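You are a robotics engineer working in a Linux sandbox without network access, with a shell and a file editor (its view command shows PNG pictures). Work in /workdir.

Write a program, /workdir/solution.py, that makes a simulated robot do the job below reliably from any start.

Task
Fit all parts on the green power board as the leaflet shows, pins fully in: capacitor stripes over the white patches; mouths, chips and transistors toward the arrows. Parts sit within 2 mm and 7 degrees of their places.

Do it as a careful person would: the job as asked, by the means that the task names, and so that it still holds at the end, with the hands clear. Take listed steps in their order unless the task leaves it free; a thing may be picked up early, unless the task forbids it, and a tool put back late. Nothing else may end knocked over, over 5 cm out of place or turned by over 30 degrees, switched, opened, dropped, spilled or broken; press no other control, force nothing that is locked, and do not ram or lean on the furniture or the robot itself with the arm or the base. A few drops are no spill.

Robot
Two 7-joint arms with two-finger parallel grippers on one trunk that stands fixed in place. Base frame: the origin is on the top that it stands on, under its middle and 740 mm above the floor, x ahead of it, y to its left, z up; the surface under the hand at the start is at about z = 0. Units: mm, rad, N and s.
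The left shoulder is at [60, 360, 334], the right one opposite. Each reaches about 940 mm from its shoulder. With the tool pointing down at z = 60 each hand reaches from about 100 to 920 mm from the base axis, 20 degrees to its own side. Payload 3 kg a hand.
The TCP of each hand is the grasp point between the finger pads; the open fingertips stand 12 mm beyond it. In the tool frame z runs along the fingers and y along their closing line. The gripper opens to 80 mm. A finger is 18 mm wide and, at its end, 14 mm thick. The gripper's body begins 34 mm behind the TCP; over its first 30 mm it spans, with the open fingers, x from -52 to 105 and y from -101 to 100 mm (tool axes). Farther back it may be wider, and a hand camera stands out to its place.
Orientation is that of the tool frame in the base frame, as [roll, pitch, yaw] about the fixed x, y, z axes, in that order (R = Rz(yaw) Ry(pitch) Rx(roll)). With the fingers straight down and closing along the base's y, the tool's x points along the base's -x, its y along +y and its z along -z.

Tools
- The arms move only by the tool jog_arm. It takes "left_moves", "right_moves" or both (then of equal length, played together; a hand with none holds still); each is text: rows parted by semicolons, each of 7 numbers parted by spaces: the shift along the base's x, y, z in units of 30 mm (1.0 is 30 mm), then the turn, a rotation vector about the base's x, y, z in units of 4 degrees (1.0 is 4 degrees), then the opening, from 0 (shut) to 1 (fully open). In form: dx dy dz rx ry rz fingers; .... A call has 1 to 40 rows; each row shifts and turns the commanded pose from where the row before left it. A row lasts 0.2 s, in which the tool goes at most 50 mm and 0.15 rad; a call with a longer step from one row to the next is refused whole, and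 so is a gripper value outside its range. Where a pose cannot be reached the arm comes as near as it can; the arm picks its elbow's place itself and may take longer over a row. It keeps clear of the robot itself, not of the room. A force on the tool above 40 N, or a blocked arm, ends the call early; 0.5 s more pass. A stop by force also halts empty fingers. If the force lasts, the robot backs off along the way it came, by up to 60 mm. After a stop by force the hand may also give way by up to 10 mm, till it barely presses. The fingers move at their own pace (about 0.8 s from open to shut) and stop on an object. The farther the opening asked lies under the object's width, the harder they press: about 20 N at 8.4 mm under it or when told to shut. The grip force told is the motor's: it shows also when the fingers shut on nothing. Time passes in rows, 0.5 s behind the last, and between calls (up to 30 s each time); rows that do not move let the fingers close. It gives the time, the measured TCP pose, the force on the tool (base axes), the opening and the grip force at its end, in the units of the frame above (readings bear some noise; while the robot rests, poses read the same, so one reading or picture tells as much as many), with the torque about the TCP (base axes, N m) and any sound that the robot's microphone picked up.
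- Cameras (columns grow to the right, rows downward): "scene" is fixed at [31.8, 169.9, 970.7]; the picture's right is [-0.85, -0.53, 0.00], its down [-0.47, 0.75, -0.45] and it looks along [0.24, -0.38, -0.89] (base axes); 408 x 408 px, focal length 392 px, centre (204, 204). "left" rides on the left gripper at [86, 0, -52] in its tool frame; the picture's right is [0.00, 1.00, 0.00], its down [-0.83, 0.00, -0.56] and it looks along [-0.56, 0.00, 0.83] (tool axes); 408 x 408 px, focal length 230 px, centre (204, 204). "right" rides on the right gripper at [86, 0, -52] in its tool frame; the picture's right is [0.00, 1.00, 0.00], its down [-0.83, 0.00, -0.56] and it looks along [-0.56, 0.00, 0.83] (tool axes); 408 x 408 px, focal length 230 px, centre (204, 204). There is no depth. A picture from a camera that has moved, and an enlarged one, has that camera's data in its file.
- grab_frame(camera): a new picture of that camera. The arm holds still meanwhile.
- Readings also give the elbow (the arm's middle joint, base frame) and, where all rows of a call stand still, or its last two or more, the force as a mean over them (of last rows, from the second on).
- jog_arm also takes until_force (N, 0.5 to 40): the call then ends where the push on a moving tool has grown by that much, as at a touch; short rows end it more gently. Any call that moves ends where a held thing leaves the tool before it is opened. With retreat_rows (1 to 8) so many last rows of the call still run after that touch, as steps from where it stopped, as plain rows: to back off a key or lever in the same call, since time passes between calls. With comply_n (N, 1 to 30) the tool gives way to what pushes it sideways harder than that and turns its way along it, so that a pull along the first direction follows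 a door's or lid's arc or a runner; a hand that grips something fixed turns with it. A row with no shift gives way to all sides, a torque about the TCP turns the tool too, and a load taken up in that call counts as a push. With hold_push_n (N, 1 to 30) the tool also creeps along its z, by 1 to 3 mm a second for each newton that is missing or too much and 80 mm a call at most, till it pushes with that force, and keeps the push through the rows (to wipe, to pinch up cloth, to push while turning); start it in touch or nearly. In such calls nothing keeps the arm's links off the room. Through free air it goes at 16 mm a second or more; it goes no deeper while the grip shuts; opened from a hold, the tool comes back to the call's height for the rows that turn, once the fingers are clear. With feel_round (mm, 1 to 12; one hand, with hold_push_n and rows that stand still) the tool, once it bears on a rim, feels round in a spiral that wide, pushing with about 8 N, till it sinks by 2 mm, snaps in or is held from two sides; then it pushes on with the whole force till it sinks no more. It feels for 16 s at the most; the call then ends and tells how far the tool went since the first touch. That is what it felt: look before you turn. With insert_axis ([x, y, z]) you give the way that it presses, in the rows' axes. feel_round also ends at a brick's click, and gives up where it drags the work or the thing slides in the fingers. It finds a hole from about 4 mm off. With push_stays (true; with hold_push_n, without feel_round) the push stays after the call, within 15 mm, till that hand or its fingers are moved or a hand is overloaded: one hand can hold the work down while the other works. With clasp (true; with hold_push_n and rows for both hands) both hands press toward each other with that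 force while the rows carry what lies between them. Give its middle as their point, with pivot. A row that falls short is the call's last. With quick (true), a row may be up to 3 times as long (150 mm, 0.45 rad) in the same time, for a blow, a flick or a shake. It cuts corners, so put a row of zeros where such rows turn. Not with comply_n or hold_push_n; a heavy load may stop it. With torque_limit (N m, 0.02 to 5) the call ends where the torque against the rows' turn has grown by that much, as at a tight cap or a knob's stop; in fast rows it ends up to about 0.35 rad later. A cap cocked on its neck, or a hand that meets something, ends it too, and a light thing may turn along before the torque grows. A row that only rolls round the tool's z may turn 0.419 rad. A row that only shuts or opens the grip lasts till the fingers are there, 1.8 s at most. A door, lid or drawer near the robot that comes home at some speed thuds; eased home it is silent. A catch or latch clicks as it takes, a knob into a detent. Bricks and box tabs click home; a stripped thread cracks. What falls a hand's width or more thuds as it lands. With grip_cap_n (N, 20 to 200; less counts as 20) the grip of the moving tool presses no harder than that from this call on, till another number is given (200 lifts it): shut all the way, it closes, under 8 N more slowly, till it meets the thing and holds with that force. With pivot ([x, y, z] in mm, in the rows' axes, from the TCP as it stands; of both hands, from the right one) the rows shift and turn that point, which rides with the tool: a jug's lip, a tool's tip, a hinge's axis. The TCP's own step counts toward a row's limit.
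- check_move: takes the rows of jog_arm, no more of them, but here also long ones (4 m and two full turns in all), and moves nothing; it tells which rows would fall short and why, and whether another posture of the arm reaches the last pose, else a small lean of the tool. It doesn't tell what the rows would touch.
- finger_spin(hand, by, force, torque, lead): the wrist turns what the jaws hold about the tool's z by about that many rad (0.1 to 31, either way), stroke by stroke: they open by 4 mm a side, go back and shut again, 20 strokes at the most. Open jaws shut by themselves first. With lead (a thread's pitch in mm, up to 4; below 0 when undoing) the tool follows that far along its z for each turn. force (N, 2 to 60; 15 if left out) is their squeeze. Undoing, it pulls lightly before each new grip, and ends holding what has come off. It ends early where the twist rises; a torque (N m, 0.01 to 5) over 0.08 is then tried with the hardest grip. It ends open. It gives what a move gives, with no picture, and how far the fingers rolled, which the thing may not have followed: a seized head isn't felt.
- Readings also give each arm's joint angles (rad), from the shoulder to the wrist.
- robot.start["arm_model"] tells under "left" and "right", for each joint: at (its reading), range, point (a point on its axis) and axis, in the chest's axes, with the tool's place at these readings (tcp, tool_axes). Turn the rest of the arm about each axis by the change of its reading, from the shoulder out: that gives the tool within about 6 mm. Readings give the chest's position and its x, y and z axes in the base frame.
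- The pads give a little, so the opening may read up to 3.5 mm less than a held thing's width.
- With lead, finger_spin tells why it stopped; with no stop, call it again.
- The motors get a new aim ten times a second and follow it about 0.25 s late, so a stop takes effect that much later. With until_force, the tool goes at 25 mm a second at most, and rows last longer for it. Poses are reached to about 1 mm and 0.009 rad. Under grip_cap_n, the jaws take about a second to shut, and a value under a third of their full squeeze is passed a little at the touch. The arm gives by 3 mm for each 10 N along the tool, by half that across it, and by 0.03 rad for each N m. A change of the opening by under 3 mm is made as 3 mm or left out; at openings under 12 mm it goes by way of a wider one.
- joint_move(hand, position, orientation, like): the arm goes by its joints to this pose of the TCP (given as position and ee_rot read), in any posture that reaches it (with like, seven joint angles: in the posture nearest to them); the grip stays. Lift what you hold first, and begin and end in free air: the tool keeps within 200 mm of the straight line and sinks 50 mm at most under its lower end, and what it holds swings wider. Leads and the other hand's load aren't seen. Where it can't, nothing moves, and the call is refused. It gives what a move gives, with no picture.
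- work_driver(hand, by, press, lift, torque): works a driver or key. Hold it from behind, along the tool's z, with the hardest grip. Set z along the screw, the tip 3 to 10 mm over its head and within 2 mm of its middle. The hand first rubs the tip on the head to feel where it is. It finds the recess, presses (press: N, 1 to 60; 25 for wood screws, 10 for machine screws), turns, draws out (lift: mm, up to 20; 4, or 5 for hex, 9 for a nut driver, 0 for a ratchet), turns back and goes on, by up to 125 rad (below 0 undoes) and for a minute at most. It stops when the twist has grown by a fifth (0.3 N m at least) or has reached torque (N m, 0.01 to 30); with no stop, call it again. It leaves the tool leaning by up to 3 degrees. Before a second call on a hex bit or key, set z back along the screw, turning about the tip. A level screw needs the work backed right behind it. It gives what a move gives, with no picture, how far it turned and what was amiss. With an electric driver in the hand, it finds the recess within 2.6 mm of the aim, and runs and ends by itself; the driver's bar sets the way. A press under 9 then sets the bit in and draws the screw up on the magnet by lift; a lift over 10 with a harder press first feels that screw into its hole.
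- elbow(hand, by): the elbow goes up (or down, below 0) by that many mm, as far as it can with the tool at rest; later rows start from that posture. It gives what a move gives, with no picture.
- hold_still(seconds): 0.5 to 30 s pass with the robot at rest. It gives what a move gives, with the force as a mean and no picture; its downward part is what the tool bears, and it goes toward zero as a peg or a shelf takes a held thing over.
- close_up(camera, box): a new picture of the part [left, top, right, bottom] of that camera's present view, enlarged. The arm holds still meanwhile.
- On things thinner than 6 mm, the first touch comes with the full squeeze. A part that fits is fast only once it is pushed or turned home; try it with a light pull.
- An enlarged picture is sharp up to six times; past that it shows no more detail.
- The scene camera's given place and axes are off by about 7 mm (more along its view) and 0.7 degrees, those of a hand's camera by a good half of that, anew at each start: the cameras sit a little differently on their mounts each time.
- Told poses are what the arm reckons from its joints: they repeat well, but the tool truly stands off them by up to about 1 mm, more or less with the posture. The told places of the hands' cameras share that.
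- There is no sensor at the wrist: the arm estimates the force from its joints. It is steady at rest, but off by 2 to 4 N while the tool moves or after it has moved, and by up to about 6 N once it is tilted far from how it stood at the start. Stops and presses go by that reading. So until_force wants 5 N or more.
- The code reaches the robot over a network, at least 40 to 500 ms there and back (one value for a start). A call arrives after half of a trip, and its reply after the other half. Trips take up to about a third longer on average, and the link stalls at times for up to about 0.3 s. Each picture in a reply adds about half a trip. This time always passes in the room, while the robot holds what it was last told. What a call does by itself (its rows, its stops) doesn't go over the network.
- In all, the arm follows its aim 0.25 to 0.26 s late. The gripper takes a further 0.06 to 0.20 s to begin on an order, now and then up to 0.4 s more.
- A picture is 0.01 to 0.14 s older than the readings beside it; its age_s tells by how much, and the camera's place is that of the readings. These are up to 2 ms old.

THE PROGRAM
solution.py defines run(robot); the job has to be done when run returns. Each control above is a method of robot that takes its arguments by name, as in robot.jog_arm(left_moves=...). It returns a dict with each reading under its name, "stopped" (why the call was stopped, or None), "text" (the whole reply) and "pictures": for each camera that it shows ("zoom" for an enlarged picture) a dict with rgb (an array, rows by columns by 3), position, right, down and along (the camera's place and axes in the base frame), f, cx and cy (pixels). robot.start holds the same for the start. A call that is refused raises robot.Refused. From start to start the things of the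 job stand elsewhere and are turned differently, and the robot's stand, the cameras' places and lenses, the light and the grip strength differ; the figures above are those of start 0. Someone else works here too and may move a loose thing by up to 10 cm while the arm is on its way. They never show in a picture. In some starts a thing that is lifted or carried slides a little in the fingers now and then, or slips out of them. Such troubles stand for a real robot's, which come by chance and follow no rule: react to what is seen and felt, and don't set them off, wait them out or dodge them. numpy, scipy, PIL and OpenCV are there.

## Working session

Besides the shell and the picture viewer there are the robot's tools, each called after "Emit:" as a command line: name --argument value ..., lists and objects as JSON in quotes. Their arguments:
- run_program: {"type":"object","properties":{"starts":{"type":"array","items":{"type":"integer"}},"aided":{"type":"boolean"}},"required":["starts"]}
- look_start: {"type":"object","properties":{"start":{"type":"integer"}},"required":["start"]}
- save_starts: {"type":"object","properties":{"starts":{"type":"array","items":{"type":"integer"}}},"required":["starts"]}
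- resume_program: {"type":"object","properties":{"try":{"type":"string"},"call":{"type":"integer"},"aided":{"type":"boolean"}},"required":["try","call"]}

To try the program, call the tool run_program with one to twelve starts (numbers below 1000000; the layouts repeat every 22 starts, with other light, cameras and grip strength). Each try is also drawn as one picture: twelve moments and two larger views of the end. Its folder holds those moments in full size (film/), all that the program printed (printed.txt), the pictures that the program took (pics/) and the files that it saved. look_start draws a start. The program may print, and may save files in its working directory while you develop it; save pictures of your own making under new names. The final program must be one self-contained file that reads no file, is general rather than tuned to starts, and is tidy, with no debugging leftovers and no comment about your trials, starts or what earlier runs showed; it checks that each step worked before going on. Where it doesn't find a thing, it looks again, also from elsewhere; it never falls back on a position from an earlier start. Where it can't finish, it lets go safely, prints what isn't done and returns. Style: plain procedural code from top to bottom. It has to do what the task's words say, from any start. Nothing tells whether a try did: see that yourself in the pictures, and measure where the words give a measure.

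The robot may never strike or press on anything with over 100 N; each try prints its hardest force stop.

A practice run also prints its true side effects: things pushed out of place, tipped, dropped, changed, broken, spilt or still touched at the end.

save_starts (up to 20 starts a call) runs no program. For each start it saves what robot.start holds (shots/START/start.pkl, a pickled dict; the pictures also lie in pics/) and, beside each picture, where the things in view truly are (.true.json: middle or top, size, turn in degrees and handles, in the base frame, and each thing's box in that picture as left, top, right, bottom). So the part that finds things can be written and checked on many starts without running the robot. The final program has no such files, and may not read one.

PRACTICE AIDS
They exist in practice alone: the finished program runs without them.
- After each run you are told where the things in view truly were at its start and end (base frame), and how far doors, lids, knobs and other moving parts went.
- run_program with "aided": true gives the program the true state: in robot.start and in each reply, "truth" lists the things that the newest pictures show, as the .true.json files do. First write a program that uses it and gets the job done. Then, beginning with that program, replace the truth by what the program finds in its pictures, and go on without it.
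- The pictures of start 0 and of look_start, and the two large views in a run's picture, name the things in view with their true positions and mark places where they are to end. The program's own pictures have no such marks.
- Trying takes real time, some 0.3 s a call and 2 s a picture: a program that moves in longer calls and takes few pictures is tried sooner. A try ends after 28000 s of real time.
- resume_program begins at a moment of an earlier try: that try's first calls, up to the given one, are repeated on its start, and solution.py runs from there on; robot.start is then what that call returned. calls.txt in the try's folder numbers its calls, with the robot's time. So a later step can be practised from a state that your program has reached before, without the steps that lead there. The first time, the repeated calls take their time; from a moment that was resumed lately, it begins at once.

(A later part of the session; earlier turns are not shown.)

```bash
cd /workdir && cut -c1-210 runs/013_start15/log.txt
```

```text
  13    19  calibrate right -> True gaps 79.9 79.9 
  22    36  calibrate left -> True gaps 79.9 79.9 
  24    40    scan [159.4 352.7   0. ] -> None gaps 79.9 79.9 cpu5
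  26    47    scan [469.4 353.2   0. ] -> None gaps 79.9 79.9 
  28    52    scan [469.8  93.2   0. ] -> None gaps 79.9 79.9 cpu4
  30    58    scan [159.8  92.7   0. ] -> None gaps 79.9 79.9 
  32    62    scan [ 160.3 -167.3    0. ] -> None gaps 79.9 79.9 cpu3
  34    68    scan [ 470.3 -166.8    0. ] -> None gaps 79.9 79.9 cpu5
  37    78    scan [ 470.7 -426.8    0. ] -> None gaps 79.9 79.9 cpu4
  40    85    scan [ 160.7 -427.3    0. ] -> None gaps 79.9 79.9 cpu3
  40    85  survey -> None gaps 79.9 79.9 cpu27
  40    85  seen <film capa [ 511.2 -121.     5.4] t91 s176 c0.94 e0.78 p0.00>
  40    85  seen <heat sink [ 518.5 -193.9    6.4] t90 s455 c1.00 e0.40 p0.09>
  40    85  seen <fuse hold [390.3 557.7   6. ] t90 s41 c0.98 e0.40 p0.01>
  40    85  seen <heat sink [ 627.4 -304.8    6.4] t91 s418 c0.97 e0.40 p0.16>
  40    85  seen <control c [ 195.7 -379.     4.2] t95 s304 c0.79 e0.45 p0.03>
  40    85  seen <film capa [526.8 187.8   5.4] t88 s159 c0.83 e0.39 p0.00>
  40    85  seen <drum indu [ 407.4 -489.6    8.5] t89 s87 c0.70 e0.45 p0.02>
  40    85  seen <fuse hold [386.1 495.4   6. ] t90 s92 c0.98 e0.28 p0.00>
  40    85  seen <fuse hold [ 454.9 -381.3   14. ] t90 s8 c0.26 e0.63 p0.00>
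  40    85  seen <heat sink [249.8 547.8  17. ] t89 s82 c1.00 e0.23 p0.00>
  40    85  seen <fuse hold [ 720.8 -258.3    6. ] t90 s15 c0.58 e0.43 p0.00>
  40    85  seen <heat sink [277.4 550.2  17. ] t90 s80 c0.99 e0.21 p0.00>
  40    85  seen <drum indu [421.7 -44.3   8.4] t88 s81 c0.56 e0.40 p0.00>
  40    85  seen <fuse hold [450.6 -85.4   5.9] t91 s120 c0.65 e0.35 p0.00>
  40    85  seen <small cap [130.5  29.8   8. ] t83 s87 c0.78 e0.28 p0.00>
  40    85  seen <small cap [ 138.2 -133.1    7.9] t94 s89 c0.78 e0.26 p0.00>
  40    85  seen <small cap [520.1  49.8   7.9] t89 s90 c0.63 e0.34 p0.08>
  40    85  seen <transform [ 525.6 -283.    19.9] t1 s260 c0.65 e0.33 p0.00>
  40    85  seen <heat sink [455.5 487.    6.5] t90 s350 c1.00 e0.15 p0.00>
  40    85  seen <heat sink [ 10.9 519.7  17. ] t89 s107 c0.98 e0.15 p0.00>
  40    85  seen <fuse hold [ 38.7 -12.4   6. ] t87 s90 c0.88 e0.18 p0.00>
  40    85  seen <relay [307.2 363.9  15.3] t1 s93 c0.50 e0.34 p0.00>
  40    85  seen <heat sink [ -11.6 -283.7   17. ] t90 s85 c0.96 e0.09 p0.00>
  40    85  seen <heat sink [  60.  -289.7    6.5] t90 s303 c0.98 e0.08 p0.04>
  40    85  seen <large cap [198.7 302.7  12. ] t91 s163 c0.64 e0.23 p0.01>
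  40    85  seen <heat sink [308.  487.    6.5] t90 s304 c0.99 e0.05 p0.06>
  40    85  seen <heat sink [  51.4 -429.6    6.5] t90 s297 c0.92 e0.08 p0.00>
  40    85  seen <heat sink [11.8 39.4 17. ] t88 s170 c0.86 e0.10 p0.00>
  40    85  seen <orange te [ 385.7 -473.5    6.6] t89 s53 c0.49 e0.28 p0.02>
  40    85  seen <heat sink [ 397.3 -176.3   17. ] t90 s93 c0.73 e0.13 p0.01>
  40    85  seen <fuse hold [32.1 23.4  6. ] t93 s100 c0.75 e0.12 p0.00>
  40    85  seen <fuse hold [ 651.2 -628.4    8.5] t180 s45 c0.79 e0.08 p0.00>
  40    85  seen <small cap [336.9 416.2   8.1] t92 s66 c0.54 e0.18 p0.03>
  40    85  seen <fuse hold [  38.3 -441.7    6. ] t89 s62 c0.52 e0.19 p0.00>
  40    85  seen <green ter [512.9 130.4   6.5] t85 s51 c0.38 e0.26 p0.06>
  40    85  seen <fuse hold [ 181.  -380.2    8.5] t180 s22 c0.24 e0.32 p0.00>
  40    85  seen <large cap [442.  405.3  22.5] t4 s47 c0.40 e0.13 p0.00>
  40    85  seen <small cap [ -68.2 -473.     7.9] t90 s11 c0.16 e0.24 p0.00>
  40    85  seen <ring chok [502.1  -8.   18.5] t4 s33 c0.22 e0.18 p0.00>
  40    85  seen <large cap [295.  407.7  22.5] t4 s48 c0.34 e0.08 p0.00>
  40    85  seen <large cap [280.2 407.9  12.3] t86 s26 c0.18 e0.12 p0.01>
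  40    85    seating_grips 0 -> [164 {left B w12.6 c0.00 [-0.  0. 15.] sl0 cl-0}]  
  42    94      convincing <relay [307.  364.   15.3] t0 s91 c0.72 e0.34 p0.00> -> True  
  42    94    examine <relay [307.2 363.9  15.3] t1 s93 c0.50 e0.34 p0.00> -> [[4 <relay [307.  364.   15.3] t0 s91 c0.72 e0.34 p0.00>] pic18] gaps 79.9 79.9 
  42    94    choose_grip -> {right seat w29.0+10 c1.51 [ 0.   2.4 19.5] sl24 cl-90}  
  42    94      choose_grip -> {right seat w29.0+10 c1.51 [ 0.   2.4 19.5] sl24 cl-90}  
  45   104      convincing <relay [306.9 364.5  14.8] t3 s183 c0.75 e0.38 p0.33> -> True  
  45   104      choose_grip -> {right seat w29.0+10 c0.74 [ 0.   1.2 19.9] sl12 cl-90}  
  45   104    close_in -> [{right seat w29.0+10 c0.74 [ 0.   1.2 19.9] sl12 cl-90} [306.6 365.    4. ]] gaps 79.9 38.8 
  50   111    pick_up {right seat w29.0+10 c0.74 [ 0.   1.2 19.9] sl12 cl-90} -> True gaps 79.9 28.4 
  50   111          travel right [ 350.  -436.8  330. ] -> False  
  51   112          follow right False {} off [   0.      0.31 -293.7 ] at [307.8 363.4  86.3] F [1.8, -0.2, -0.8]
  60   130        convincing <relay [ 1.6 -0.1  9.4] t167 s474 c0.70 e0.48 p0.75> -> True  
  60   130      measure_held {right seat w29.0+10 c0.74 [ 0.   1.2 19.9] sl12 cl-90} [pic20 pic21 pic22] -> {right seat w29.0+10 c0.74 [ 0.1  0.5 20.3] sl13 cl-90}  
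  60   130      own_fit pic20 -> <relay [ 1.5 -0.1  9.4] t168 s149 c0.67 e0.37 p0.81>  
  60   130    inspect -> {right seat w29.0+10 c0.74 [ 0.1  0.5 20.3] sl13 cl-90} gaps 60.1 28.4 
  63   137      sight_place -> [320.   60.2  21.8] gaps 60.1 28.4 
  65   138      own_fit pic24 -> <relay [ 1.5 -0.1  9.5] t168 s91 c0.43 e0.24 p0.77>  
  67   141        follow right True {} off [ 0.36 -0.02 -0.31] at [320.9  60.1  48.3] F [0.5, -0.2, 0.0]
  68   141        follow right True {} off [ 0.26 -0.02 -0.11] at [320.8  60.1  48.5] F [0.4, -0.3, -0.2]
  69   142        follow right True {} off [ 0.46 -0.03 -0.11] at [320.8  60.1  48.5] F [0.4, -0.3, -0.1]
  70   143        follow right True {} off [ 0.66 -0.04 -0.11] at [320.8  60.1  48.5] F [0.4, -0.3, -0.2]
  71   145        follow right False {'until_force': 6} off [0.16 0.56 2.79] at [320.3  60.7  42.4] F [-0.1, -0.4, 1.2]
  71   145      peck -> True gaps 60.1 28.4 
  73   148    set_in 0 -> True gaps 60.1 34.4 
  74   148      convincing <relay [319.9  60.1  31.7] t2 s61 c0.13 e0.48 p0.00> -> True  
  74   148    sits 0 pic25 -> True gaps 60.1 34.4 
  74   148  fit_part 0 -> True gaps 60.1 34.4 cpu6
  74   148    seating_grips 1 -> [149 {left B w11.0 c0.00 [-0.  0. 15.] sl0 cl-0}]  
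  76   152      convincing <film capa [ 511.3 -121.8    5.5] t90 s225 c0.99 e0.84 p0.93> -> True  
  76   152    examine <film capa [ 511.2 -121.     5.4] t91 s176 c0.94 e0.78 p0.00> -> [[4 <film capa [ 511.3 -121.8    5.5] t90 s225 c0.99 e0.84 p0.93>] pic26] gaps 60.1 34.4 
  76   152    choose_grip -> {left hand over w26.0+10 c2.15 [0.  9.6 2.6] sl75 cl-90}  
  76   152      choose_grip -> {left hand over w26.0+10 c2.15 [0.  9.6 2.6] sl75 cl-90}  
  81   162      convincing <film capa [ 511.2 -122.     5.3] t90 s230 c0.93 e0.70 p0.95> -> True  
  81   162      choose_grip -> {left move w26.0+10 c4.15 [ 0.  8. 10.] sl90 cl90}  
  86   171      convincing <film capa [ 511.2 -121.9    4.6] t90 s219 c0.96 e0.73 p0.00> -> True  
  86   171      choose_grip -> {left hand over w26.0+10 c2.18 [ 0.  10.6  2.8] sl75 cl-90}  
  91   179      convincing <film capa [ 511.3 -121.8    4.9] t90 s234 c0.94 e0.72 p0.95> -> True  
  91   179      choose_grip -> {left hand over w26.0+10 c2.18 [ 0.  10.2  2.7] sl75 cl-90}  
  91   179    close_in -> [{left hand over w26.0+10 c2.18 [ 0.  10.2  2.7] sl75 cl-90} [ 520.4 -126.     5. ]] gaps 36.0 34.4 
  96   186    pick_up {left hand over w26.0+10 c2.18 [ 0.  10.2  2.7] sl75 cl-90} -> True gaps 25.3 34.4 
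  97   186        convincing <film capa [-11.5   0.1   8.5] t103 s133 c0.73 e0.45 p0.48> -> True  
  97   186      measure_held {left hand over w26.0+10 c2.18 [ 0.  10.2  2.7] sl75 cl-90} [pic30] -> {left hand over w26.0+10 c2.18 [ 0.1 10.8  0.8] sl77 cl-91}  
 103   195        convincing <film capa [-9.3 -0.1  6.6] t105 s180 c0.48 e0.47 p0.56> -> True  
 103   195      measure_held {left hand over w26.0+10 c2.18 [ 0.1 10.8  0.8] sl77 cl-91} [pic31 pic32] -> {left hand over w26.0+10 c2.18 [0.2 8.8 2.6] sl75 cl-90}  
 108   202    hand_over -> {right B w26.0 c1.11 [-0.  -1.2 24.9] sl12 cl-90} gaps 34.3 25.3 
 116   211        convincing <film capa [-2.6  0.3 14. ] t167 s501 c0.84 e0.63 p0.79> -> True  
 116   211      measure_held {right B w26.0 c1.11 [-0.  -1.2 24.9] sl12 cl-90} [pic33 pic34 pic35] -> {right B w26.0 c1.11 [-0.2 -0.7 24.2] sl13 cl-90}  
 116   211      own_fit pic33 -> <film capa [-2.6  0.1 14. ] t167 s157 c0.93 e0.53 p0.00>  
 116   211    inspect -> {right B w26.0 c1.11 [-0.2 -0.7 24.2] sl13 cl-90} gaps 60.3 25.3 
 119   219      sight_place -> [370.1 -25.5  21.8] gaps 60.3 25.3 
 121   220      own_fit pic37 -> <film capa [-2.4 -0.  14.3] t166 s146 c0.87 e0.49 p0.00>  
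 123   223        follow right True {} off [0.21 0.24 0.31] at [369.6 -25.1  52.8] F [0.3, -0.9, 1.5]
 124   224        follow right True {} off [ 0.21 -0.06  0.41] at [369.6 -25.4  52.9] F [0.3, -0.8, 1.2]
 125   226        follow right False {'until_force': 6} off [ 0.41 -0.26  3.01] at [369.8 -25.6  46.5] F [0.9, -1.2, 1.9]
 125   226      peck -> True gaps 60.3 25.3 
 127   229    set_in 1 -> True gaps 60.3 31.4 
 128   229      convincing <film capa [370.  -25.9  30.1] t1 s155 c0.90 e0.74 p0.00> -> True  
 128   229    sits 1 pic38 -> True gaps 60.3 31.4 
 128   229  fit_part 1 -> True gaps 60.3 31.4 cpu5
 128   229    seating_grips 4 -> [98 {left B w16.0 c0.56 [ 0.   0.  17.5] sl0 cl-90}]  
 131   233      convincing <orange te [ 385.5 -474.7    6.9] t87 s190 c0.90 e0.72 p0.95> -> True  
 131   233    examine <orange te [ 385.7 -473.5    6.6] t89 s53 c0.49 e0.28 p0.02> -> [[4 <orange te [ 385.5 -474.7    6.9] t87 s190 c0.90 e0.72 p0.95>] pic39] gaps 60.3 31.4 
 131   233    choose_grip -> {right moveR w25.4+10 c4.08 [-0.  -7.1  8.4] sl87 cl-45}  
 131   233      choose_grip -> {right moveR w25.4+10 c4.08 [-0.  -7.1  8.4] sl87 cl-45}  
 135   243      convincing <orange te [ 385.9 -474.4    6.6] t89 s202 c0.78 e0.67 p0.78> -> True  
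 135   243      choose_grip -> {right moveR w25.2+10 c4.06 [-0. -7.  8.] sl89 cl-76}  
 135   243    close_in -> [{right moveR w25.2+10 c4.06 [-0. -7.  8.] sl89 cl-76} [ 391.9 -466.3    6.5]] gaps 60.3 35.3 
 140   250    pick_up {right moveR w25.2+10 c4.06 [-0. -7.  8.] sl89 cl-76} -> True gaps 60.3 23.8 
 140   250        choose_grip -> {right hand over w16.0+10 c2.15 [-0.  -6.7 -0. ] sl90 cl90}  
 147   262    put_down -> True gaps 60.3 34.9 
 149   264      convincing <orange te [399.6 203.4  14.6] t89 s170 c0.85 e0.63 p0.91> -> True  
 149   264    examine {'kind': 'orange terminal', 'pose': array([[ -0.8 ,   0.  ,  -0.6 , 405.63],
       [  0.6 ,   0.  ,  -0.8 , 211.14],
       [ -0.  ,  -1.  ,  -0.  ,  14.5 ],
       [  0.  ,   0.  ,   0.  ,   1.  ]]), 'score': 500, 'colours': 1, 'edges': 1, 'rival': False} -> [[4 <orange te [399.6 203.4  14.6] t89 s170 c0.85 e0.63 p0.91>] pic41] gaps 60.3 34.9 
 149   264    choose_grip -> {right hand over w16.0+10 c2.18 [-0.  -7.7 -0. ] sl90 cl90}  
 149   264      choose_grip -> {right hand over w16.0+10 c2.18 [-0.  -7.7 -0. ] sl90 cl90}  
 152   271      convincing <orange te [399.7 203.4  14.9] t89 s193 c0.91 e0.68 p0.86> -> True  
 152   271      choose_grip -> {right hand over w16.0+10 c2.15 [-0.  -6.8 -0. ] sl90 cl90}  
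 152   271    close_in -> [{right hand over w16.0+10 c2.15 [-0.  -6.8 -0. ] sl90 cl90} [406.1 211.2  14.7]] gaps 60.3 25.8 
 157   279    pick_up {right hand over w16.0+10 c2.15 [-0.  -6.8 -0. ] sl90 cl90} -> True gaps 60.3 15.3 
 158   279        convincing <orange te [-10.7  -0.1   7.7] t89 s143 c0.92 e0.78 p0.43> -> True  
 158   279      measure_held {right hand over w16.0+10 c2.15 [-0.  -6.8 -0. ] sl90 cl90} [pic43] -> {right hand over w16.0+10 c2.15 [-0.2 -7.4 -0.9] sl91 cl90}  
 164   289        convincing <orange te [-11.3  -0.1   8.1] t89 s284 c0.92 e0.73 p0.35> -> True  
 164   289      measure_held {right hand over w16.0+10 c2.15 [-0.2 -7.4 -0.9] sl91 cl90} [pic44 pic45] -> {right hand over w16.0+10 c2.15 [-0.1 -7.9 -1.4] sl91 cl90}  
 169   296    hand_over -> {left B w16.0 c0.88 [ 0.   0.  22.5] sl0 cl-90} gaps 15.3 24.4 
 177   309        convincing <orange te [-0.2  0.1 13.3] t180 s372 c0.82 e0.55 p0.65> -> True  
 177   309      measure_held {left B w16.0 c0.88 [ 0.   0.  22.5] sl0 cl-90} [pic46 pic47 pic48] -> {left B w16.0 c0.88 [-0.1  0.1 23.3] sl0 cl-90}  
 177   309      own_fit pic46 -> <orange te [-0.2 -0.  13.3] t180 s79 c0.76 e0.32 p0.00>  
 177   309    inspect -> {left B w16.0 c0.88 [-0.1  0.1 23.3] sl0 cl-90} gaps 15.3 60.3 
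 180   318      sight_place -> [ 271.9 -152.1   21.8] gaps 15.3 60.3 
 182   319      own_fit pic50 -> <orange te [-0.1 -0.  13.1] t180 s123 c0.92 e0.69 p0.00>  
 184   322        follow left True {} off [ 0.58 -0.32  0.29] at [ 272.4 -152.3   51.9] F [-0.8, -0.8, -0.1]
 185   322        follow left True {} off [ 0.58 -0.32  0.19] at [ 272.4 -152.3   51.8] F [-0.7, -0.8, -0.2]
 186   323        follow left True {} off [ 0.14  0.02 -0.01] at [ 271.5 -151.7   51.6] F [-0.5, -1.1, -0.4]
 187   324        follow left True {} off [ 0.39  0.24 -0.11] at [ 272.  -151.7   51.5] F [-0.7, -0.6, -0.2]
 188   327        follow left False {'until_force': 6} off [ 0.79 -0.46  2.59] at [ 272.4 -152.4   45.2] F [0.0, -0.4, 1.5]
 188   327      peck -> True gaps 15.3 60.3 
 190   330    set_in 4 -> True gaps 21.3 60.3 
 191   330      convincing <orange te [ 272.2 -151.8   32.4] t1 s136 c0.91 e0.64 p0.00> -> True  
 191   330    sits 4 pic51 -> True gaps 21.3 60.3 
 191   330  fit_part 4 -> True gaps 21.3 60.3 cpu12
 191   330    seating_grips 8 -> [1325 {right B w16.0 c0.20 [-0.  -0.1 15. ] sl0 cl150}]  cpu4
 193   335      convincing <small cap [130.6  29.2   8. ] t90 s147 c0.85 e0.49 p0.94> -> True  
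 193   335    examine <small cap [130.5  29.8   8. ] t83 s87 c0.78 e0.28 p0.00> -> [[4 <small cap [130.6  29.2   8. ] t90 s147 c0.85 e0.49 p0.94>] pic52] gaps 21.3 60.3 
 193   335    choose_grip -> {right hand over w16.0+10 c1.33 [ 6.7 -0.1 -1.2] sl100 cl180}  
 193   335      choose_grip -> {right hand over w16.0+10 c1.33 [ 6.7 -0.1 -1.2] sl100 cl180}  
 197   348      convincing <small cap [130.6  29.4   7.1] t91 s136 c0.73 e0.46 p0.92> -> True  
 197   348      choose_grip -> {right hand over w16.0+10 c1.37 [ 7.6 -0.1 -0. ] sl90 cl180}  
 197   348    close_in -> [{right hand over w16.0+10 c1.37 [ 7.6 -0.1 -0. ] sl90 cl180} [138.5  39.6   7.2]] gaps 21.3 26.3 
 202   356    pick_up {right hand over w16.0+10 c1.37 [ 7.6 -0.1 -0. ] sl90 cl180} -> True gaps 21.3 15.0 
 203   356        convincing <small cap [-18.2   0.2  10.1] t92 s79 c0.60 e0.47 p0.34> -> True  
 203   356      measure_held {right hand over w16.0+10 c1.37 [ 7.6 -0.1 -0. ] sl90 cl180} [pic54] -> {right hand over w16.0+10 c1.37 [10.7 -0.  -5. ] sl88 cl180}  
 209   367        convincing <small cap [-12.2   0.1   5. ] t94 s120 c0.45 e0.33 p0.29> -> True  
< truncated lines 167-179 >
...111 c0.78 e0.39 p0.44>] pic61] gaps 25.3 26.0 
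 231   408    choose_grip -> {right hand over w16.0+10 c1.32 [ 6.7 -0.1 -1.2] sl100 cl180}  
 231   408      choose_grip -> {right hand over w16.0+10 c1.32 [ 6.7 -0.1 -1.2] sl100 cl180}  
 234   416      convincing <small cap [400.5 204.5  15.4] t91 s78 c0.35 e0.34 p0.88> -> True  
 234   416      choose_grip -> {right hand over w16.0+10 c1.35 [ 8.6 -0.1 -1.5] sl100 cl180}  
 234   416    close_in -> [{right hand over w16.0+10 c1.35 [ 8.6 -0.1 -1.5] sl100 cl180} [400.4 191.6  15.6]] gaps 25.3 26.0 cpu3
 239   424    pick_up {right hand over w16.0+10 c1.35 [ 8.6 -0.1 -1.5] sl100 cl180} -> True gaps 25.3 14.7 
 240   424        convincing <small cap [-19.2   0.   21.4] t58 s39 c0.77 e0.30 p0.09> -> True  
 240   424      measure_held {right hand over w16.0+10 c1.35 [ 8.6 -0.1 -1.5] sl100 cl180} [pic63] -> {right hand over w16.0+10 c1.35 [  8.1   0.2 -14.7] sl122 cl-178}  
 245   434        convincing <small cap [-14.    0.6  10.1] t69 s37 c0.19 e0.19 p0.37> -> False  
 245   434      measure_held {right hand over w16.0+10 c1.35 [  8.1   0.2 -14.7] sl122 cl-178} [pic64 pic65] -> None  
 245   434    hand_over -> {right hand over w16.0+10 c1.35 [  8.1   0.2 -14.7] sl122 cl-178} gaps 25.3 14.7 
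 245   434        choose_grip -> {right hand over w16.0+10 c1.33 [ 7.4 -0.1 -1.3] sl100 cl180}  
 246   442        REFUSED joint_move right [372. 203.  73.] [ 3.14  0.55 -3.14] [ 1.38  0.65 -0.29  1.94 -0.8   0.47  1.87] it found no way there; nothing moved
 246   442        REFUSED joint_move right [372. 203. 130.] [ 3.14  0.55 -3.14] [ 1.32  0.52 -0.21  1.97 -0.8   0.57  1.82] it found no way there; nothing moved
 247   442        REFUSED joint_move right [372. 203. 190.] [ 3.14  0.55 -3.14] [ 1.3   0.4  -0.17  1.99 -0.75  0.66  1.73] it found no way there; nothing moved
 248   444        REFUSED joint_move right [372. 203. 260.] [ 3.14  0.55 -3.14] [ 1.26  0.28 -0.12  1.97 -0.69  0.78  1.63] it found no way there; nothing moved
 254   456    put_down -> True gaps 25.3 25.8 
 256   459      convincing <small cap [388.  205.   15.9] t90 s99 c0.70 e0.38 p0.32> -> True  
 256   459    examine {'kind': 'small capacitor', 'pose': array([[ -0.  ,   0.  ,   1.  , 386.73],
       [  0.03,  -1.  ,   0.  , 203.03],
       [  1.  ,   0.03,  -0.  ,  15.94],
       [  0.  ,   0.  ,   0.  ,   1.  ]]), 'score': 500, 'colours': 1, 'edges': 1, 'rival': False} -> [[4 <small cap [388.  205.   15.9] t90 s99 c0.70 e0.38 p0.32>] pic66] gaps 25.3 25.8 
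 256   459    choose_grip -> {right hand over w16.0+10 c1.33 [-6.7 -0.1 -1.2] sl100 cl-0}  
 256   459      choose_grip -> {right hand over w16.0+10 c1.33 [-6.7 -0.1 -1.2] sl100 cl-0}  
 259   466      convincing <small cap [388.  205.1  16. ] t91 s106 c0.70 e0.34 p0.61> -> True  
 259   466      choose_grip -> {right hand over w16.0+10 c1.31 [-6.5 -0.1 -1.1] sl100 cl-0}  
 259   466    close_in -> [{right hand over w16.0+10 c1.31 [-6.5 -0.1 -1.1] sl100 cl-0} [375.1 204.8  16.2]] gaps 25.3 25.8 cpu4
 264   475    pick_up {right hand over w16.0+10 c1.31 [-6.5 -0.1 -1.1] sl100 cl-0} -> True gaps 25.3 15.0 
 265   475        convincing <small cap [-11.1   0.2   7.5] t46 s-12 c-0.10 e0.08 p0.27> -> False  
 265   475      measure_held {right hand over w16.0+10 c1.31 [-6.5 -0.1 -1.1] sl100 cl-0} [pic68] -> None  
 270   483        convincing <small cap [-12.3   0.2   7.5] t79 s113 c0.48 e0.40 p0.00> -> True  
 270   483      measure_held {right hand over w16.0+10 c1.31 [-6.5 -0.1 -1.1] sl100 cl-0} [pic69 pic70] -> {right hand over w16.0+10 c1.31 [ 0.3  5.1 -0.6] sl101 cl-84}  
 277   496        convincing <small cap [-12.2  -0.1   7.6] t76 s116 c0.49 e0.41 p0.10> -> True  
 277   496      measure_held {right hand over w16.0+10 c1.31 [ 0.3  5.1 -0.6] sl101 cl-84} [pic71 pic72] -> {right hand over w16.0+10 c1.31 [ 4.4  0.8 -0.7] sl104 cl-165}  
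 284   508        convincing <small cap [-10.6  -0.9   7.5] t82 s60 c0.19 e0.32 p0.32> -> True  
 284   508      measure_held {right hand over w16.0+10 c1.31 [ 4.4  0.8 -0.7] sl104 cl-165} [pic73 pic74] -> {right hand over w16.0+10 c1.31 [5.7 1.6 1.3] sl98 cl-163}  
 285   512    hand_over -> {right hand over w16.0+10 c1.31 [5.7 1.6 1.3] sl98 cl-163} gaps 25.3 15.0 cpu4
 285   512        choose_grip -> {right hand over w16.0+10 c1.33 [ 6.4  1.6 -0. ] sl90 cl-165}  
 291   523    put_down -> True gaps 25.3 26.0 
 293   526      convincing <small cap [398.  206.1  15.9] t90 s112 c0.74 e0.34 p0.65> -> True  
 293   526    examine {'kind': 'small capacitor', 'pose': array([[ -0.21,   0.97,   0.12, 398.05],
       [  0.03,  -0.12,   0.99, 190.28],
       [  0.98,   0.21,   0.  ,  15.95],
       [  0.  ,   0.  ,   0.  ,   1.  ]]), 'score': 500, 'colours': 1, 'edges': 1, 'rival': False} -> [[4 <small cap [398.  206.1  15.9] t90 s112 c0.74 e0.34 p0.65>] pic75] gaps 25.3 26.0 
 293   526    choose_grip -> {right hand over w16.0+10 c1.33 [ 6.8 -0.1 -1.2] sl100 cl180}  
 293   526      choose_grip -> {right hand over w16.0+10 c1.33 [ 6.8 -0.1 -1.2] sl100 cl180}  
 296   534      convincing <small cap [398.6 206.   15.2] t91 s75 c0.39 e0.28 p0.87> -> True  
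 296   534      choose_grip -> {right hand over w16.0+10 c1.31 [ 7.4 -0.1 -1.3] sl100 cl180}  
 296   534    close_in -> [{right hand over w16.0+10 c1.31 [ 7.4 -0.1 -1.3] sl100 cl180} [397.7 193.2  15.4]] gaps 25.3 26.0 cpu3
 301   542    pick_up {right hand over w16.0+10 c1.31 [ 7.4 -0.1 -1.3] sl100 cl180} -> True gaps 25.3 14.8 
 302   542        convincing <small cap [-14.6  -0.   16. ] t57 s31 c0.58 e0.15 p0.32> -> False  
 302   542      measure_held {right hand over w16.0+10 c1.31 [ 7.4 -0.1 -1.3] sl100 cl180} [pic77] -> None  
 307   548        convincing <small cap [-10.9  -1.4   8.1] t81 s123 c0.49 e0.37 p0.25> -> True  
 307   548      measure_held {right hand over w16.0+10 c1.31 [ 7.4 -0.1 -1.3] sl100 cl180} [pic78 pic79] -> {right hand over w16.0+10 c1.31 [6.1 1.5 0.8] sl99 cl-162}  
 312   556    hand_over -> {left B w15.9 c0.21 [-0. -0. 25.] sl0 cl105} gaps 15.1 23.9 
 321   571        convincing <small cap [1.3 0.4 9.9] t175 s182 c0.46 e0.30 p0.68> -> True  
 321   571      measure_held {left B w15.9 c0.21 [-0. -0. 25.] sl0 cl105} [pic80 pic81 pic82] -> {left B w15.9 c0.21 [-0.3  2.1 22.7] sl5 cl102}  
 321   571      own_fit pic80 -> <small cap [1.3 0.3 9.9] t175 s95 c0.66 e0.35 p0.00>  
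 321   571    inspect -> {left B w15.9 c0.21 [-0.3  2.1 22.7] sl5 cl102} gaps 15.1 59.9 
 322   575          REFUSED joint_move left [344.  32. 130.] [-3.11 -0.08 -2.93] [0.83 0.07 0.02 2.61 0.18 0.49 0.9 ] it found no way there; nothing moved
 323   576          REFUSED joint_move left [344.  32. 190.] [-3.11 -0.08 -2.93] [ 0.84 -0.09  0.    2.59  0.14  0.66  0.94] it found no way there; nothing moved
 327   586      sight_place -> [271.8  18.   21.8] gaps 15.1 59.9 
 329   587      own_fit pic84 -> <small cap [1.2 0.3 9.9] t175 s106 c0.72 e0.38 p0.00>  
 331   590        follow left True {} off [ 0.64 -0.2  -0.17] at [274.5  18.1  50.8] F [0.0, -1.3, 1.1]
 332   590        follow left True {} off [ 0.64 -0.1  -0.17] at [274.5  18.2  50.8] F [0.0, -1.4, 1.2]
 333   591        follow left True {} off [ 1.15 -0.17 -0.17] at [274.5  18.2  50.8] F [-0.1, -1.4, 1.2]
 334   592        follow left True {} off [ 0.76  0.25 -0.17] at [273.6  18.7  50.8] F [0.1, -1.9, 0.7]
 335   594        follow left False {'until_force': 6} off [0.86 0.35 2.63] at [273.7  18.8  44.6] F [0.9, -0.5, 2.0]
 335   594      peck -> True gaps 15.1 59.9 
 337   596    set_in 8 -> True gaps 21.1 59.9 
 338   596      convincing <small cap [271.9  18.2  32.9] t0 s118 c0.80 e0.40 p0.00> -> True  
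 338   596    sits 8 pic85 -> True gaps 21.1 59.9 
 338   596  fit_part 8 -> True gaps 21.1 59.9 cpu46
 338   596    seating_grips 12 -> [128 {right B w1.6 c0.00 [ 0.  -0.  22.5] sl0 cl180}]  
 338   596    examine <control c [ 195.7 -379.     4.2] t95 s304 c0.79 e0.45 p0.03> -> None gaps 21.1 59.9 
 341   602    scan [ 195.7 -379.     0. ] -> None gaps 21.1 59.9 
 341   602    examine <control c [ 195.3 -379.2    4.1] t89 s407 c0.89 e0.54 p0.94> -> None gaps 21.1 59.9 
 344   605      scan [159.4 352.7   0. ] -> None gaps 21.1 59.9 
 346   608      scan [469.4 353.2   0. ] -> None gaps 21.1 59.9 
 348   611      scan [469.8  93.2   0. ] -> None gaps 21.1 59.9 
 350   614      scan [159.8  92.7   0. ] -> None gaps 21.1 59.9 
 352   617      scan [ 160.3 -167.3    0. ] -> None gaps 21.1 59.9 
 354   620      scan [ 470.3 -166.8    0. ] -> None gaps 21.1 59.9 
 357   626      scan [ 470.7 -426.8    0. ] -> None gaps 21.1 59.9 
 360   630      scan [ 160.7 -427.3    0. ] -> None gaps 21.1 59.9 
 360   630    survey -> None gaps 21.1 59.9 cpu3
 360   630    examine <control c [ 194.9 -378.8    4.2] t96 s307 c0.79 e0.45 p0.05> -> None gaps 21.1 59.9 
 363   634      scan [159.  582.7   0. ] -> None gaps 21.1 59.9 
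 365   638      scan [469.  583.2   0. ] -> None gaps 21.1 59.9 
 367   641      scan [619.6 243.5   0. ] -> None gaps 21.1 59.9 
 369   644      scan [320.  -37.1   0. ] -> None gaps 21.1 59.9 
 372   651      scan [ 620.5 -316.5    0. ] -> None gaps 21.1 59.9 
 374   654      scan [ 320.9 -537.1    0. ] -> None gaps 21.1 59.9 
 375   656          travel right [ -63.6 -290.3  314.8] -> False  
 375   656        travel right [ -63.6 -290.3  314.8] -> False  
 375   656          travel right [ -77.6 -281.8  329.2] -> False  
 375   656        travel right [ -77.6 -281.8  329.2] -> False  
 375   656          travel right [ -60.3 -350.8  314.8] -> False  
 375   656        travel right [ -60.3 -350.8  314.8] -> False  
 375   656      scan [  -9.5 -317.6    0. ] -> None gaps 21.1 59.9 
 375   656      scan [ 20.  -37.6   0. ] -> None gaps 21.1 59.9 
 375   656          travel left [-65.1 212.7 320.1] -> False  
 375   656        travel left [-65.1 212.7 320.1] -> False  
 375   656          travel left [-50.7 176.2 334.8] -> False  
 375   656        travel left [-50.7 176.2 334.8] -> False  
 375   656          travel left [-12.2 164.9 334.8] -> False  
 375   656        travel left [-12.2 164.9 334.8] -> False  
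 375   656      scan [-10.4 242.4   0. ] -> None gaps 21.1 59.9 
 375   656    survey -> None gaps 21.1 59.9 
 377   661      scan [ 160.7 -427.3    0. ] -> None gaps 21.1 59.9 
 379   664      scan [ 470.7 -426.8    0. ] -> None gaps 21.1 59.9 
 381   666      scan [ 470.3 -166.8    0. ] -> None gaps 21.1 59.9 
 384   672      scan [ 160.3 -167.3    0. ] -> None gaps 21.1 59.9 
 386   676      scan [159.8  92.7   0. ] -> None gaps 21.1 59.9 
 388   679      scan [469.8  93.2   0. ] -> None gaps 21.1 59.9 
 390   681      scan [469.4 353.2   0. ] -> None gaps 21.1 59.9 
 393   687      scan [159.4 352.7   0. ] -> None gaps 21.1 59.9 
 393   687    survey -> None gaps 21.1 59.9 
 393   687    examine <control c [ 195.9 -378.6    4. ] t94 s191 c0.68 e0.39 p0.01> -> None gaps 21.1 59.9 
 393   687  fit_part 12 -> False gaps 21.1 59.9 cpu10
 393   687    seating_grips 17 -> [346 {left B w13.0 c0.00 [-0.  0. 15.] sl0 cl-0}]  
 395   690      convincing <heat sink [ 517.9 -194.     6.4] t90 s487 c1.00 e0.69 p0.95> -> True  
 395   690    examine <heat sink [ 518.5 -193.9    6.4] t90 s455 c1.00 e0.40 p0.09> -> [[4 <heat sink [ 517.9 -194.     6.4] t90 s487 c1.00 e0.69 p0.95>] pic109] gaps 21.1 59.9 
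 395   690    choose_grip -> {left moveR w36.6+10 c3.51 [-0.2  7.  18. ] sl90 cl106}  
 395   690      choose_grip -> {left moveR w36.6+10 c3.51 [-0.2  7.  18. ] sl90 cl106}  
 399   701      convincing <heat sink [ 517.9 -193.9    6.1] t90 s412 c0.59 e0.61 p0.89> -> True  
 399   701      choose_grip -> {left moveR w36.6+10 c3.53 [-0.   7.1 17.9] sl90 cl106}  
 399   701    close_in -> [{left moveR w36.6+10 c3.53 [-0.   7.1 17.9] sl90 cl106} [ 518.4 -175.9    6.2]] gaps 46.1 59.9 
 404   709    pick_up {left moveR w36.6+10 c3.53 [-0.   7.1 17.9] sl90 cl106} -> True gaps 35.6 59.9 
 404   709        choose_grip -> {left hand over w34.0+10 c0.88 [ 0.   8.1 16.6] sl100 cl-90}  
 411   721    put_down -> True gaps 46.6 59.9 
 413   723      convincing <heat sink [398.5 203.1  14.7] t90 s532 c1.00 e0.68 p0.66> -> True  
 413   723    examine {'kind': 'heat sink', 'pose': array([[  1.  ,   0.  ,  -0.03, 400.11],
       [ -0.03,  -0.  ,  -1.  , 221.07],
       [ -0.  ,   1.  ,  -0.  ,  14.5 ],
       [  0.  ,   0.  ,   0.  ,   1.  ]]), 'score': 500, 'colours': 1, 'edges': 1, 'rival': False} -> [[4 <heat sink [398.5 203.1  14.7] t90 s532 c1.00 e0.68 p0.66>] pic111] gaps 46.6 59.9 
 413   723    choose_grip -> {left hand over w34.0+10 c0.85 [ 0.  10.7 16.1] sl100 cl-90}  
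 413   723      choose_grip -> {left hand over w34.0+10 c0.85 [ 0.  10.7 16.1] sl100 cl-90}  
 416   730      convincing <heat sink [398.8 202.7  14. ] t90 s397 c0.84 e0.50 p0.84> -> True  
 416   730      choose_grip -> {left hand over w34.0+10 c0.92 [ 0.   8.6 16.5] sl100 cl-90}  
 416   730    close_in -> [{left hand over w34.0+10 c0.92 [ 0.   8.6 16.5] sl100 cl-90} [398.9 220.7  14.1]] gaps 43.5 59.9 
 421   738    pick_up {left hand over w34.0+10 c0.92 [ 0.   8.6 16.5] sl100 cl-90} -> True gaps 33.3 59.9 
 422   738        convincing <heat sink [-0.4 -0.   8.8] t80 s202 c0.66 e0.40 p0.58> -> True  
 422   738      measure_held {left hand over w34.0+10 c0.92 [ 0.   8.6 16.5] sl100 cl-90} [pic113] -> {left hand over w34.0+10 c0.92 [ 0.   8.6 16.2] sl100 cl-90}  
 428   748        convincing <heat sink [ 2.4 -0.1  8.5] t85 s297 c0.58 e0.32 p0.78> -> True  
 428   748      measure_held {left hand over w34.0+10 c0.92 [ 0.   8.6 16.2] sl100 cl-90} [pic114 pic115] -> {left hand over w34.0+10 c0.92 [ 0.   8.7 19.6] sl95 cl-90}  
 433   757    hand_over -> {right B w13.0 c0.51 [ 0. -0. 40.] sl0 cl180} gaps 42.3 12.6 
 441   767        convincing <heat sink [ 0.2 -0.3 20. ] t178 s618 c0.57 e0.42 p0.59> -> True  
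 441   767      measure_held {right B w13.0 c0.51 [ 0. -0. 40.] sl0 cl180} [pic116 pic117 pic118] -> {right B w13.0 c0.51 [ 0.4  0.  38. ] sl2 cl180}  
 441   767      own_fit pic116 -> <heat sink [ 0.2 -0.4 20.1] t178 s173 c0.67 e0.49 p0.00>  
 441   767    inspect -> {right B w13.0 c0.51 [ 0.4  0.  38. ] sl2 cl180} gaps 60.3 12.6 
 444   777      sight_place -> [320.2 -60.7  21.8] gaps 60.3 12.6 
 446   778      own_fit pic120 -> <heat sink [ 0.2 -0.3 20.1] t178 s-9 c-0.18 e0.29 p0.00>  
 448   780        follow right True {} off [-0.08  0.02 -0.32] at [320.5 -60.7  66. ] F [0.6, -0.4, 0.4]
 449   781        follow right True {} off [-0.18  0.02 -0.22] at [320.4 -60.7  66.1] F [0.5, -0.4, 0.6]
 450   784        follow right False {'until_force': 6} off [ 0.02 -0.18  2.38] at [320.6 -60.9  59.7] F [-0.6, 0.6, 0.6]
 450   784      peck -> True gaps 60.3 12.6 
 452   787    set_in 17 -> True gaps 60.3 18.6 
 453   787      convincing <heat sink [320.1 -61.   39.8] t0 s-20 c-0.19 e0.25 p0.00> -> False  
 453   787    sits 17 pic121 -> False gaps 60.3 18.6 
 453   787  fit_part 17 -> None gaps 60.3 18.6 cpu16
```

View /workdir/runs/013_start15/film.png

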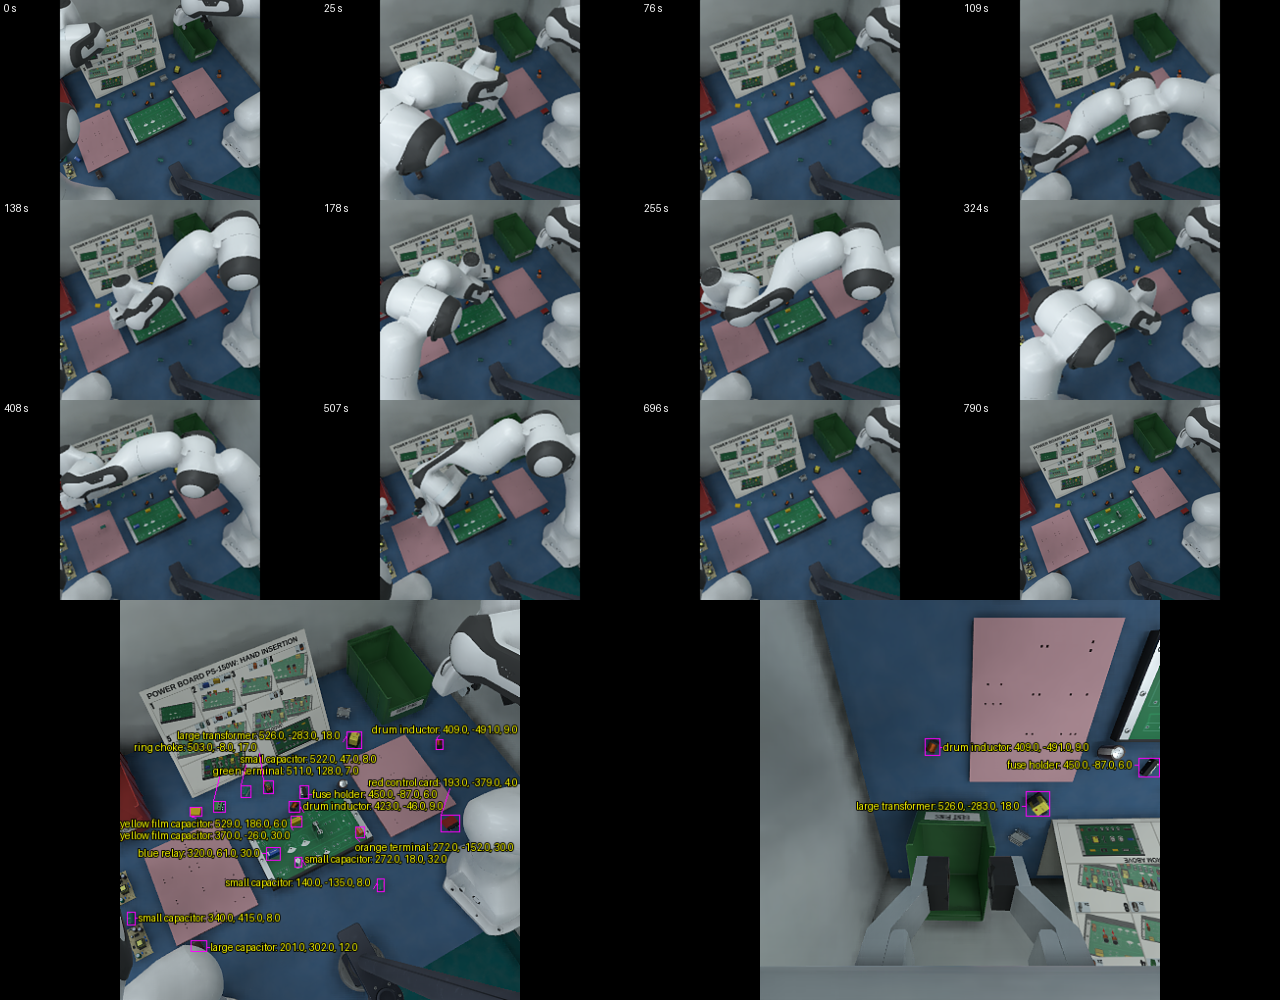

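```bash
cd /workdir && grep -v -E "seen <|scan|convincing|follow .* True|^ +\[|choose_grip" runs/013_start4/log.txt | cut -c1-170 | awk 'NR>3' | head -90
```

```text
  42   104    seating_grips 0 -> [164 {left B w12.6 c0.00 [-0.  0. 15.] sl0 cl-0}]  
  44   111    examine <relay [443.4 175.1  18.7] t13 s50 c0.27 e0.35 p0.00> -> [[4 <relay [445.  174.   18.6] t0 s122 c0.69 e0.76 p0.00>] pic18] gaps 80.0 80.0 
  49   124    close_in -> [{left seat w12.6+10 c0.00 [-0.  0. 15.] sl0 cl-0} [445.6 174.2   7.5]] gaps 22.8 80.0 
  54   134    pick_up {left seat w12.6+10 c0.00 [-0.  0. 15.] sl0 cl-0} -> True gaps 12.5 80.0 
  63   155      measure_held {left seat w12.6+10 c0.00 [-0.  0. 15.] sl0 cl-0} [pic20 pic21 pic22] -> {left seat w12.6+10 c0.00 [ 0.  -0.3 18.2] sl2 cl-0}  
  63   155      own_fit pic20 -> <relay [-0.   0.   7.4] t178 s111 c0.63 e0.61 p0.00>  
  63   155    inspect -> {left seat w12.6+10 c0.00 [ 0.  -0.3 18.2] sl2 cl-0} gaps 12.2 60.0 
  66   164      sight_place -> [320.2 -40.1  21.8] gaps 12.2 60.0 
  68   167      own_fit pic24 -> <relay [0.1 0.  7.5] t178 s122 c0.71 e0.65 p0.00>  
  74   176        follow left False {'until_force': 6} off [-0.16 -0.49  6.73] at [319.9 -41.   44.2] F [-0.1, 0.5, 1.9]
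  79   183        follow left False {'until_force': 6} off [-0.32  0.71  6.73] at [320.4 -39.8  44.2] F [-0.3, 0.3, 1.7]
  84   190        follow left False {'until_force': 6} off [ 0.27 -0.2   6.73] at [319.9 -39.   44.2] F [-0.1, 0.1, 1.7]
  89   197        follow left False {'until_force': 6} off [0.53 0.16 6.63] at [319.9 -39.2  44.1] F [0.5, 0.8, 1.8]
  94   205        follow left False {'until_force': 6} off [-0.14 -0.53  2.13] at [319.5 -40.   39.6] F [-0.6, -0.1, 3.4]
  94   205      peck -> True gaps 12.2 60.0 
  96   208    set_in 0 -> True gaps 18.2 60.0 
  97   208    sits 0 pic25 -> True gaps 18.2 60.0 
  97   208  fit_part 0 -> True gaps 18.2 60.0 cpu6
  97   208    seating_grips 1 -> [154 {left B w11.0 c0.00 [-0.  0. 15.] sl0 cl-0}]  
  99   213    examine <film capa [496.1 242.7   5.5] t89 s168 c0.88 e0.81 p0.01> -> [[4 <film capa [496.5 243.3   5.2] t90 s210 c0.99 e0.80 p0.63>] pic26] gaps 18.2 60.0 
  99   213      choose_slide -> [right [480.  234.6  17.7] [-43.3 -25.    0. ]]  
 105   230      follow right False {'until_force': 5} off [0.18 0.02 7.65] at [480.2 234.6  22.4] F [1.6, -0.6, 2.1]
 107   236    slide film capacitor [490.9 251.6   5.3] -> [447.8 226.2   5.3] gaps 18.2 0.0 
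 111   241    examine {'kind': 'film capacitor', 'pose': array([[ -0.83,   0.01,   0.56, 447.76],
 111   241      choose_slide -> [right [480.8 234.4  18.1] [-70.   0.   0.]]  
 117   255      follow right False {'until_force': 5} off [ 0.15 -0.53  7.63] at [481.  233.9  22.7] F [-0.3, -1.4, 2.8]
 119   262    slide film capacitor [490.9 252.2   5.5] -> [421.2 252.3   5.5] gaps 18.2 0.0 
 122   266    examine {'kind': 'film capacitor', 'pose': array([[  0.83,   0.03,   0.56, 421.2 ],
 122   266      choose_slide -> [right [479.5 234.1  18. ] [-60.6 -35.    0. ]]  
 127   278      follow right False {'until_force': 5} off [ 0.04 -0.03  7.1 ] at [479.5 234.1  22.1] F [2.8, -0.8, 3.4]
 129   284    slide film capacitor [489.7 251.7   5.1] -> [429.1 217.6   5.1] gaps 18.2 0.0 
 132   288    examine {'kind': 'film capacitor', 'pose': array([[  0.83,   0.01,   0.56, 429.07],
 132   288      choose_slide -> [right [480.  233.9  18.1] [-50.   0.   0.]]  
 137   301      follow right False {'until_force': 5} off [0.19 0.26 7.33] at [480.2 234.2  22.4] F [1.0, -1.9, 1.9]
 139   307    slide film capacitor [490.1 251.7   5.4] -> [440.9 251.2   5.4] gaps 18.2 0.0 
 142   311    examine {'kind': 'film capacitor', 'pose': array([[  0.83,   0.03,   0.56, 440.91],
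 142   311      choose_slide -> [right [480.5 234.   17.6] [-48.3 -12.9   0. ]]  
 148   324      follow right False {'until_force': 5} off [ 0.14 -0.04  7.77] at [480.6 234.   22.4] F [1.1, -1.4, 1.7]
 150   330    slide film capacitor [490.9 251.8   5. ] -> [442.8 239.    5. ] gaps 18.2 0.0 
 153   334    examine {'kind': 'film capacitor', 'pose': array([[  0.82,  -0.04,   0.57, 442.8 ],
 153   334      choose_slide -> [right [480.1 234.1  17.9] [-49.5 -49.5   0. ]]  
 159   348      follow right False {'until_force': 5} off [ 0.12 -0.06  7.09] at [480.2 234.   22. ] F [1.1, -0.1, 2.6]
 161   355    slide film capacitor [490.3 251.6   4.9] -> [441.4 203.3   4.9] gaps 18.2 0.0 
 164   359    examine {'kind': 'film capacitor', 'pose': array([[  0.83,   0.01,   0.56, 441.4 ],
 168   368    close_in -> None gaps 18.2 43.5 
 172   374    examine {'kind': 'film capacitor', 'pose': array([[  0.76,  -0.66,  -0.02, 491.27],
 172   374      choose_slide -> [right [480.1 235.4  17.8] [-43.3 -25.    0. ]]  
 178   388      follow right False {'until_force': 5} off [-0.23 -0.01  7.41] at [479.9 235.4  22.2] F [1.9, 0.4, 2.9]
 180   393    slide film capacitor [490.8 252.4   5.2] -> [447.9 227.4   5.2] gaps 18.2 0.0 
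 184   399    examine {'kind': 'film capacitor', 'pose': array([[ -0.82,  -0.01,   0.57, 447.9 ],
 184   399      choose_slide -> [right [480.3 234.9  18.1] [-35.   0.   0.]]  
 190   413      follow right False {'until_force': 5} off [0.39 0.09 7.43] at [480.7 235.   22.5] F [2.6, -1.5, 1.3]
 192   418    slide film capacitor [490.9 251.9   5.4] -> [456.1 252.3   5.4] gaps 18.2 0.0 
 195   422    examine {'kind': 'film capacitor', 'pose': array([[ -0.82,  -0.02,   0.57, 456.13],
 195   422      choose_slide -> [right [480.2 234.1  17.6] [-33.8  -9.1   0. ]]  
 200   435      follow right False {'until_force': 5} off [-0.08 -0.22  7.39] at [480.1 233.9  22. ] F [2.3, 1.3, 2.1]
 202   440    slide film capacitor [490.7 251.8   4.9] -> [456.1 243.3   4.9] gaps 18.2 0.0 
 202   440  fit_part 1 -> False gaps 18.2 0.0 cpu21
 202   440    seating_grips 4 -> [86 {left B w16.0 c0.56 [ 0.   0.  17.5] sl0 cl-90}]  
 205   445    examine <orange te [ 310.9 -309.1    6.6] t87 s75 c0.58 e0.29 p0.07> -> None gaps 18.2 0.0 cpu3
 209   454    examine <orange te [ 608.8 -399.6   10.1] t177 s33 c0.79 e0.15 p0.00> -> None gaps 18.2 0.0 cpu3
 213   464    examine <orange te [ 444.9 -184.3   10. ] t172 s19 c0.39 e0.14 p0.04> -> None gaps 18.2 0.0 cpu3
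 230   500    survey -> None gaps 18.2 0.0 cpu4
 232   505    examine <orange te [ 443.5 -183.2    8. ] t90 s27 c0.35 e0.23 p0.00> -> [[4 <orange te [ 447.2 -185.7   10. ] t180 s31 c0.48 e0.25 p0.24>] pic49] gaps 18.2 
 237   517    close_in -> None gaps 23.2 0.0 
 240   522    examine {'kind': 'orange terminal', 'pose': array([[  -0.25,    0.97,   -0.  ,  447.19],
 244   530    examine <orange te [ 446.  -185.2   10. ] t180 s33 c0.57 e0.33 p0.05> -> None gaps 23.2 0.0 cpu3
 247   541    examine <orange te [ 600.6 -391.9    8. ] t90 s-3 c0.15 e0.05 p0.00> -> None gaps 23.2 0.0 
 265   583    survey -> None gaps 23.2 0.0 cpu4
 267   587    examine <orange te [ 444.7 -184.     8. ] t90 s24 c0.36 e0.18 p0.00> -> None gaps 23.2 0.0 cpu3
 271   597    examine <orange te [ 603.6 -393.4   10. ] t177 s-13 c0.15 e0.06 p0.00> -> None gaps 23.2 0.0 cpu3
 287   638          travel right [ -56.9 -454.6  328.7] -> False  
 287   638        travel right [ -56.9 -454.6  328.7] -> False  
 287   638          travel right [ -32.  -473.3  328.7] -> False  
 287   638        travel right [ -32.  -473.3  328.7] -> False  
 287   638          travel right [  -1.2 -477.   328.7] -> False  
 287   638        travel right [  -1.2 -477.   328.7] -> False  
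 287   638          REFUSED joint_move left [  79. -139.  326.] [-3.14 -0.35  3.06] [ 1.35 -0.09  0.07  2.19  0.38  1.15  1.16] it found no way there; nothing moved
 287   638          REFUSED joint_move left [  79. -139.  326.] [-3.14 -0.35  3.06] [ 1.35 -0.09  0.07  2.19  0.38  1.15  1.16] it found no way there; nothing moved
 287   638          REFUSED joint_move left [  79. -139.  326.] [-3.14 -0.35  3.06] [ 1.35 -0.09  0.07  2.19  0.38  1.15  1.16] it found no way there; nothing moved
 287   638          REFUSED joint_move left [  79. -139.  326.] [-3.14 -0.35  3.06] [ 1.35 -0.09  0.07  2.19  0.38  1.15  1.16] it found no way there; nothing moved
 288   642          REFUSED joint_move left [  79. -139.  340.] [-3.14 -0.35  3.06] [ 1.36 -0.1   0.06  2.17  0.37  1.18  1.17] it found no way there; nothing moved
 289   644            REFUSED joint_move left [  79. -139.  326.] [-3.14 -0.35  3.06] [ 1.35 -0.09  0.07  2.19  0.38  1.15  1.16] it found no way there; nothing moved
 289   644            REFUSED joint_move left [  79. -139.  326.] [-3.14 -0.35  3.06] [ 1.35 -0.09  0.07  2.19  0.38  1.15  1.16] it found no way there; nothing moved
 289   644            REFUSED joint_move left [  79. -139.  326.] [-3.14 -0.35  3.06] [ 1.35 -0.09  0.07  2.19  0.38  1.15  1.16] it found no way there; nothing moved
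 289   644            REFUSED joint_move left [  79. -139.  326.] [-3.14 -0.35  3.06] [ 1.35 -0.09  0.07  2.19  0.38  1.15  1.16] it found no way there; nothing moved
 290   647            REFUSED joint_move left [  79. -139.  340.] [-3.14 -0.35  3.06] [ 1.36 -0.1   0.06  2.17  0.37  1.18  1.17] it found no way there; nothing moved
 290   647          travel left [  79.5 -139.2  325.8] -> False  
 290   647        travel left [  79.5 -139.2  325.8] -> False  
 296   661    survey -> None gaps 23.2 0.0 cpu4
```

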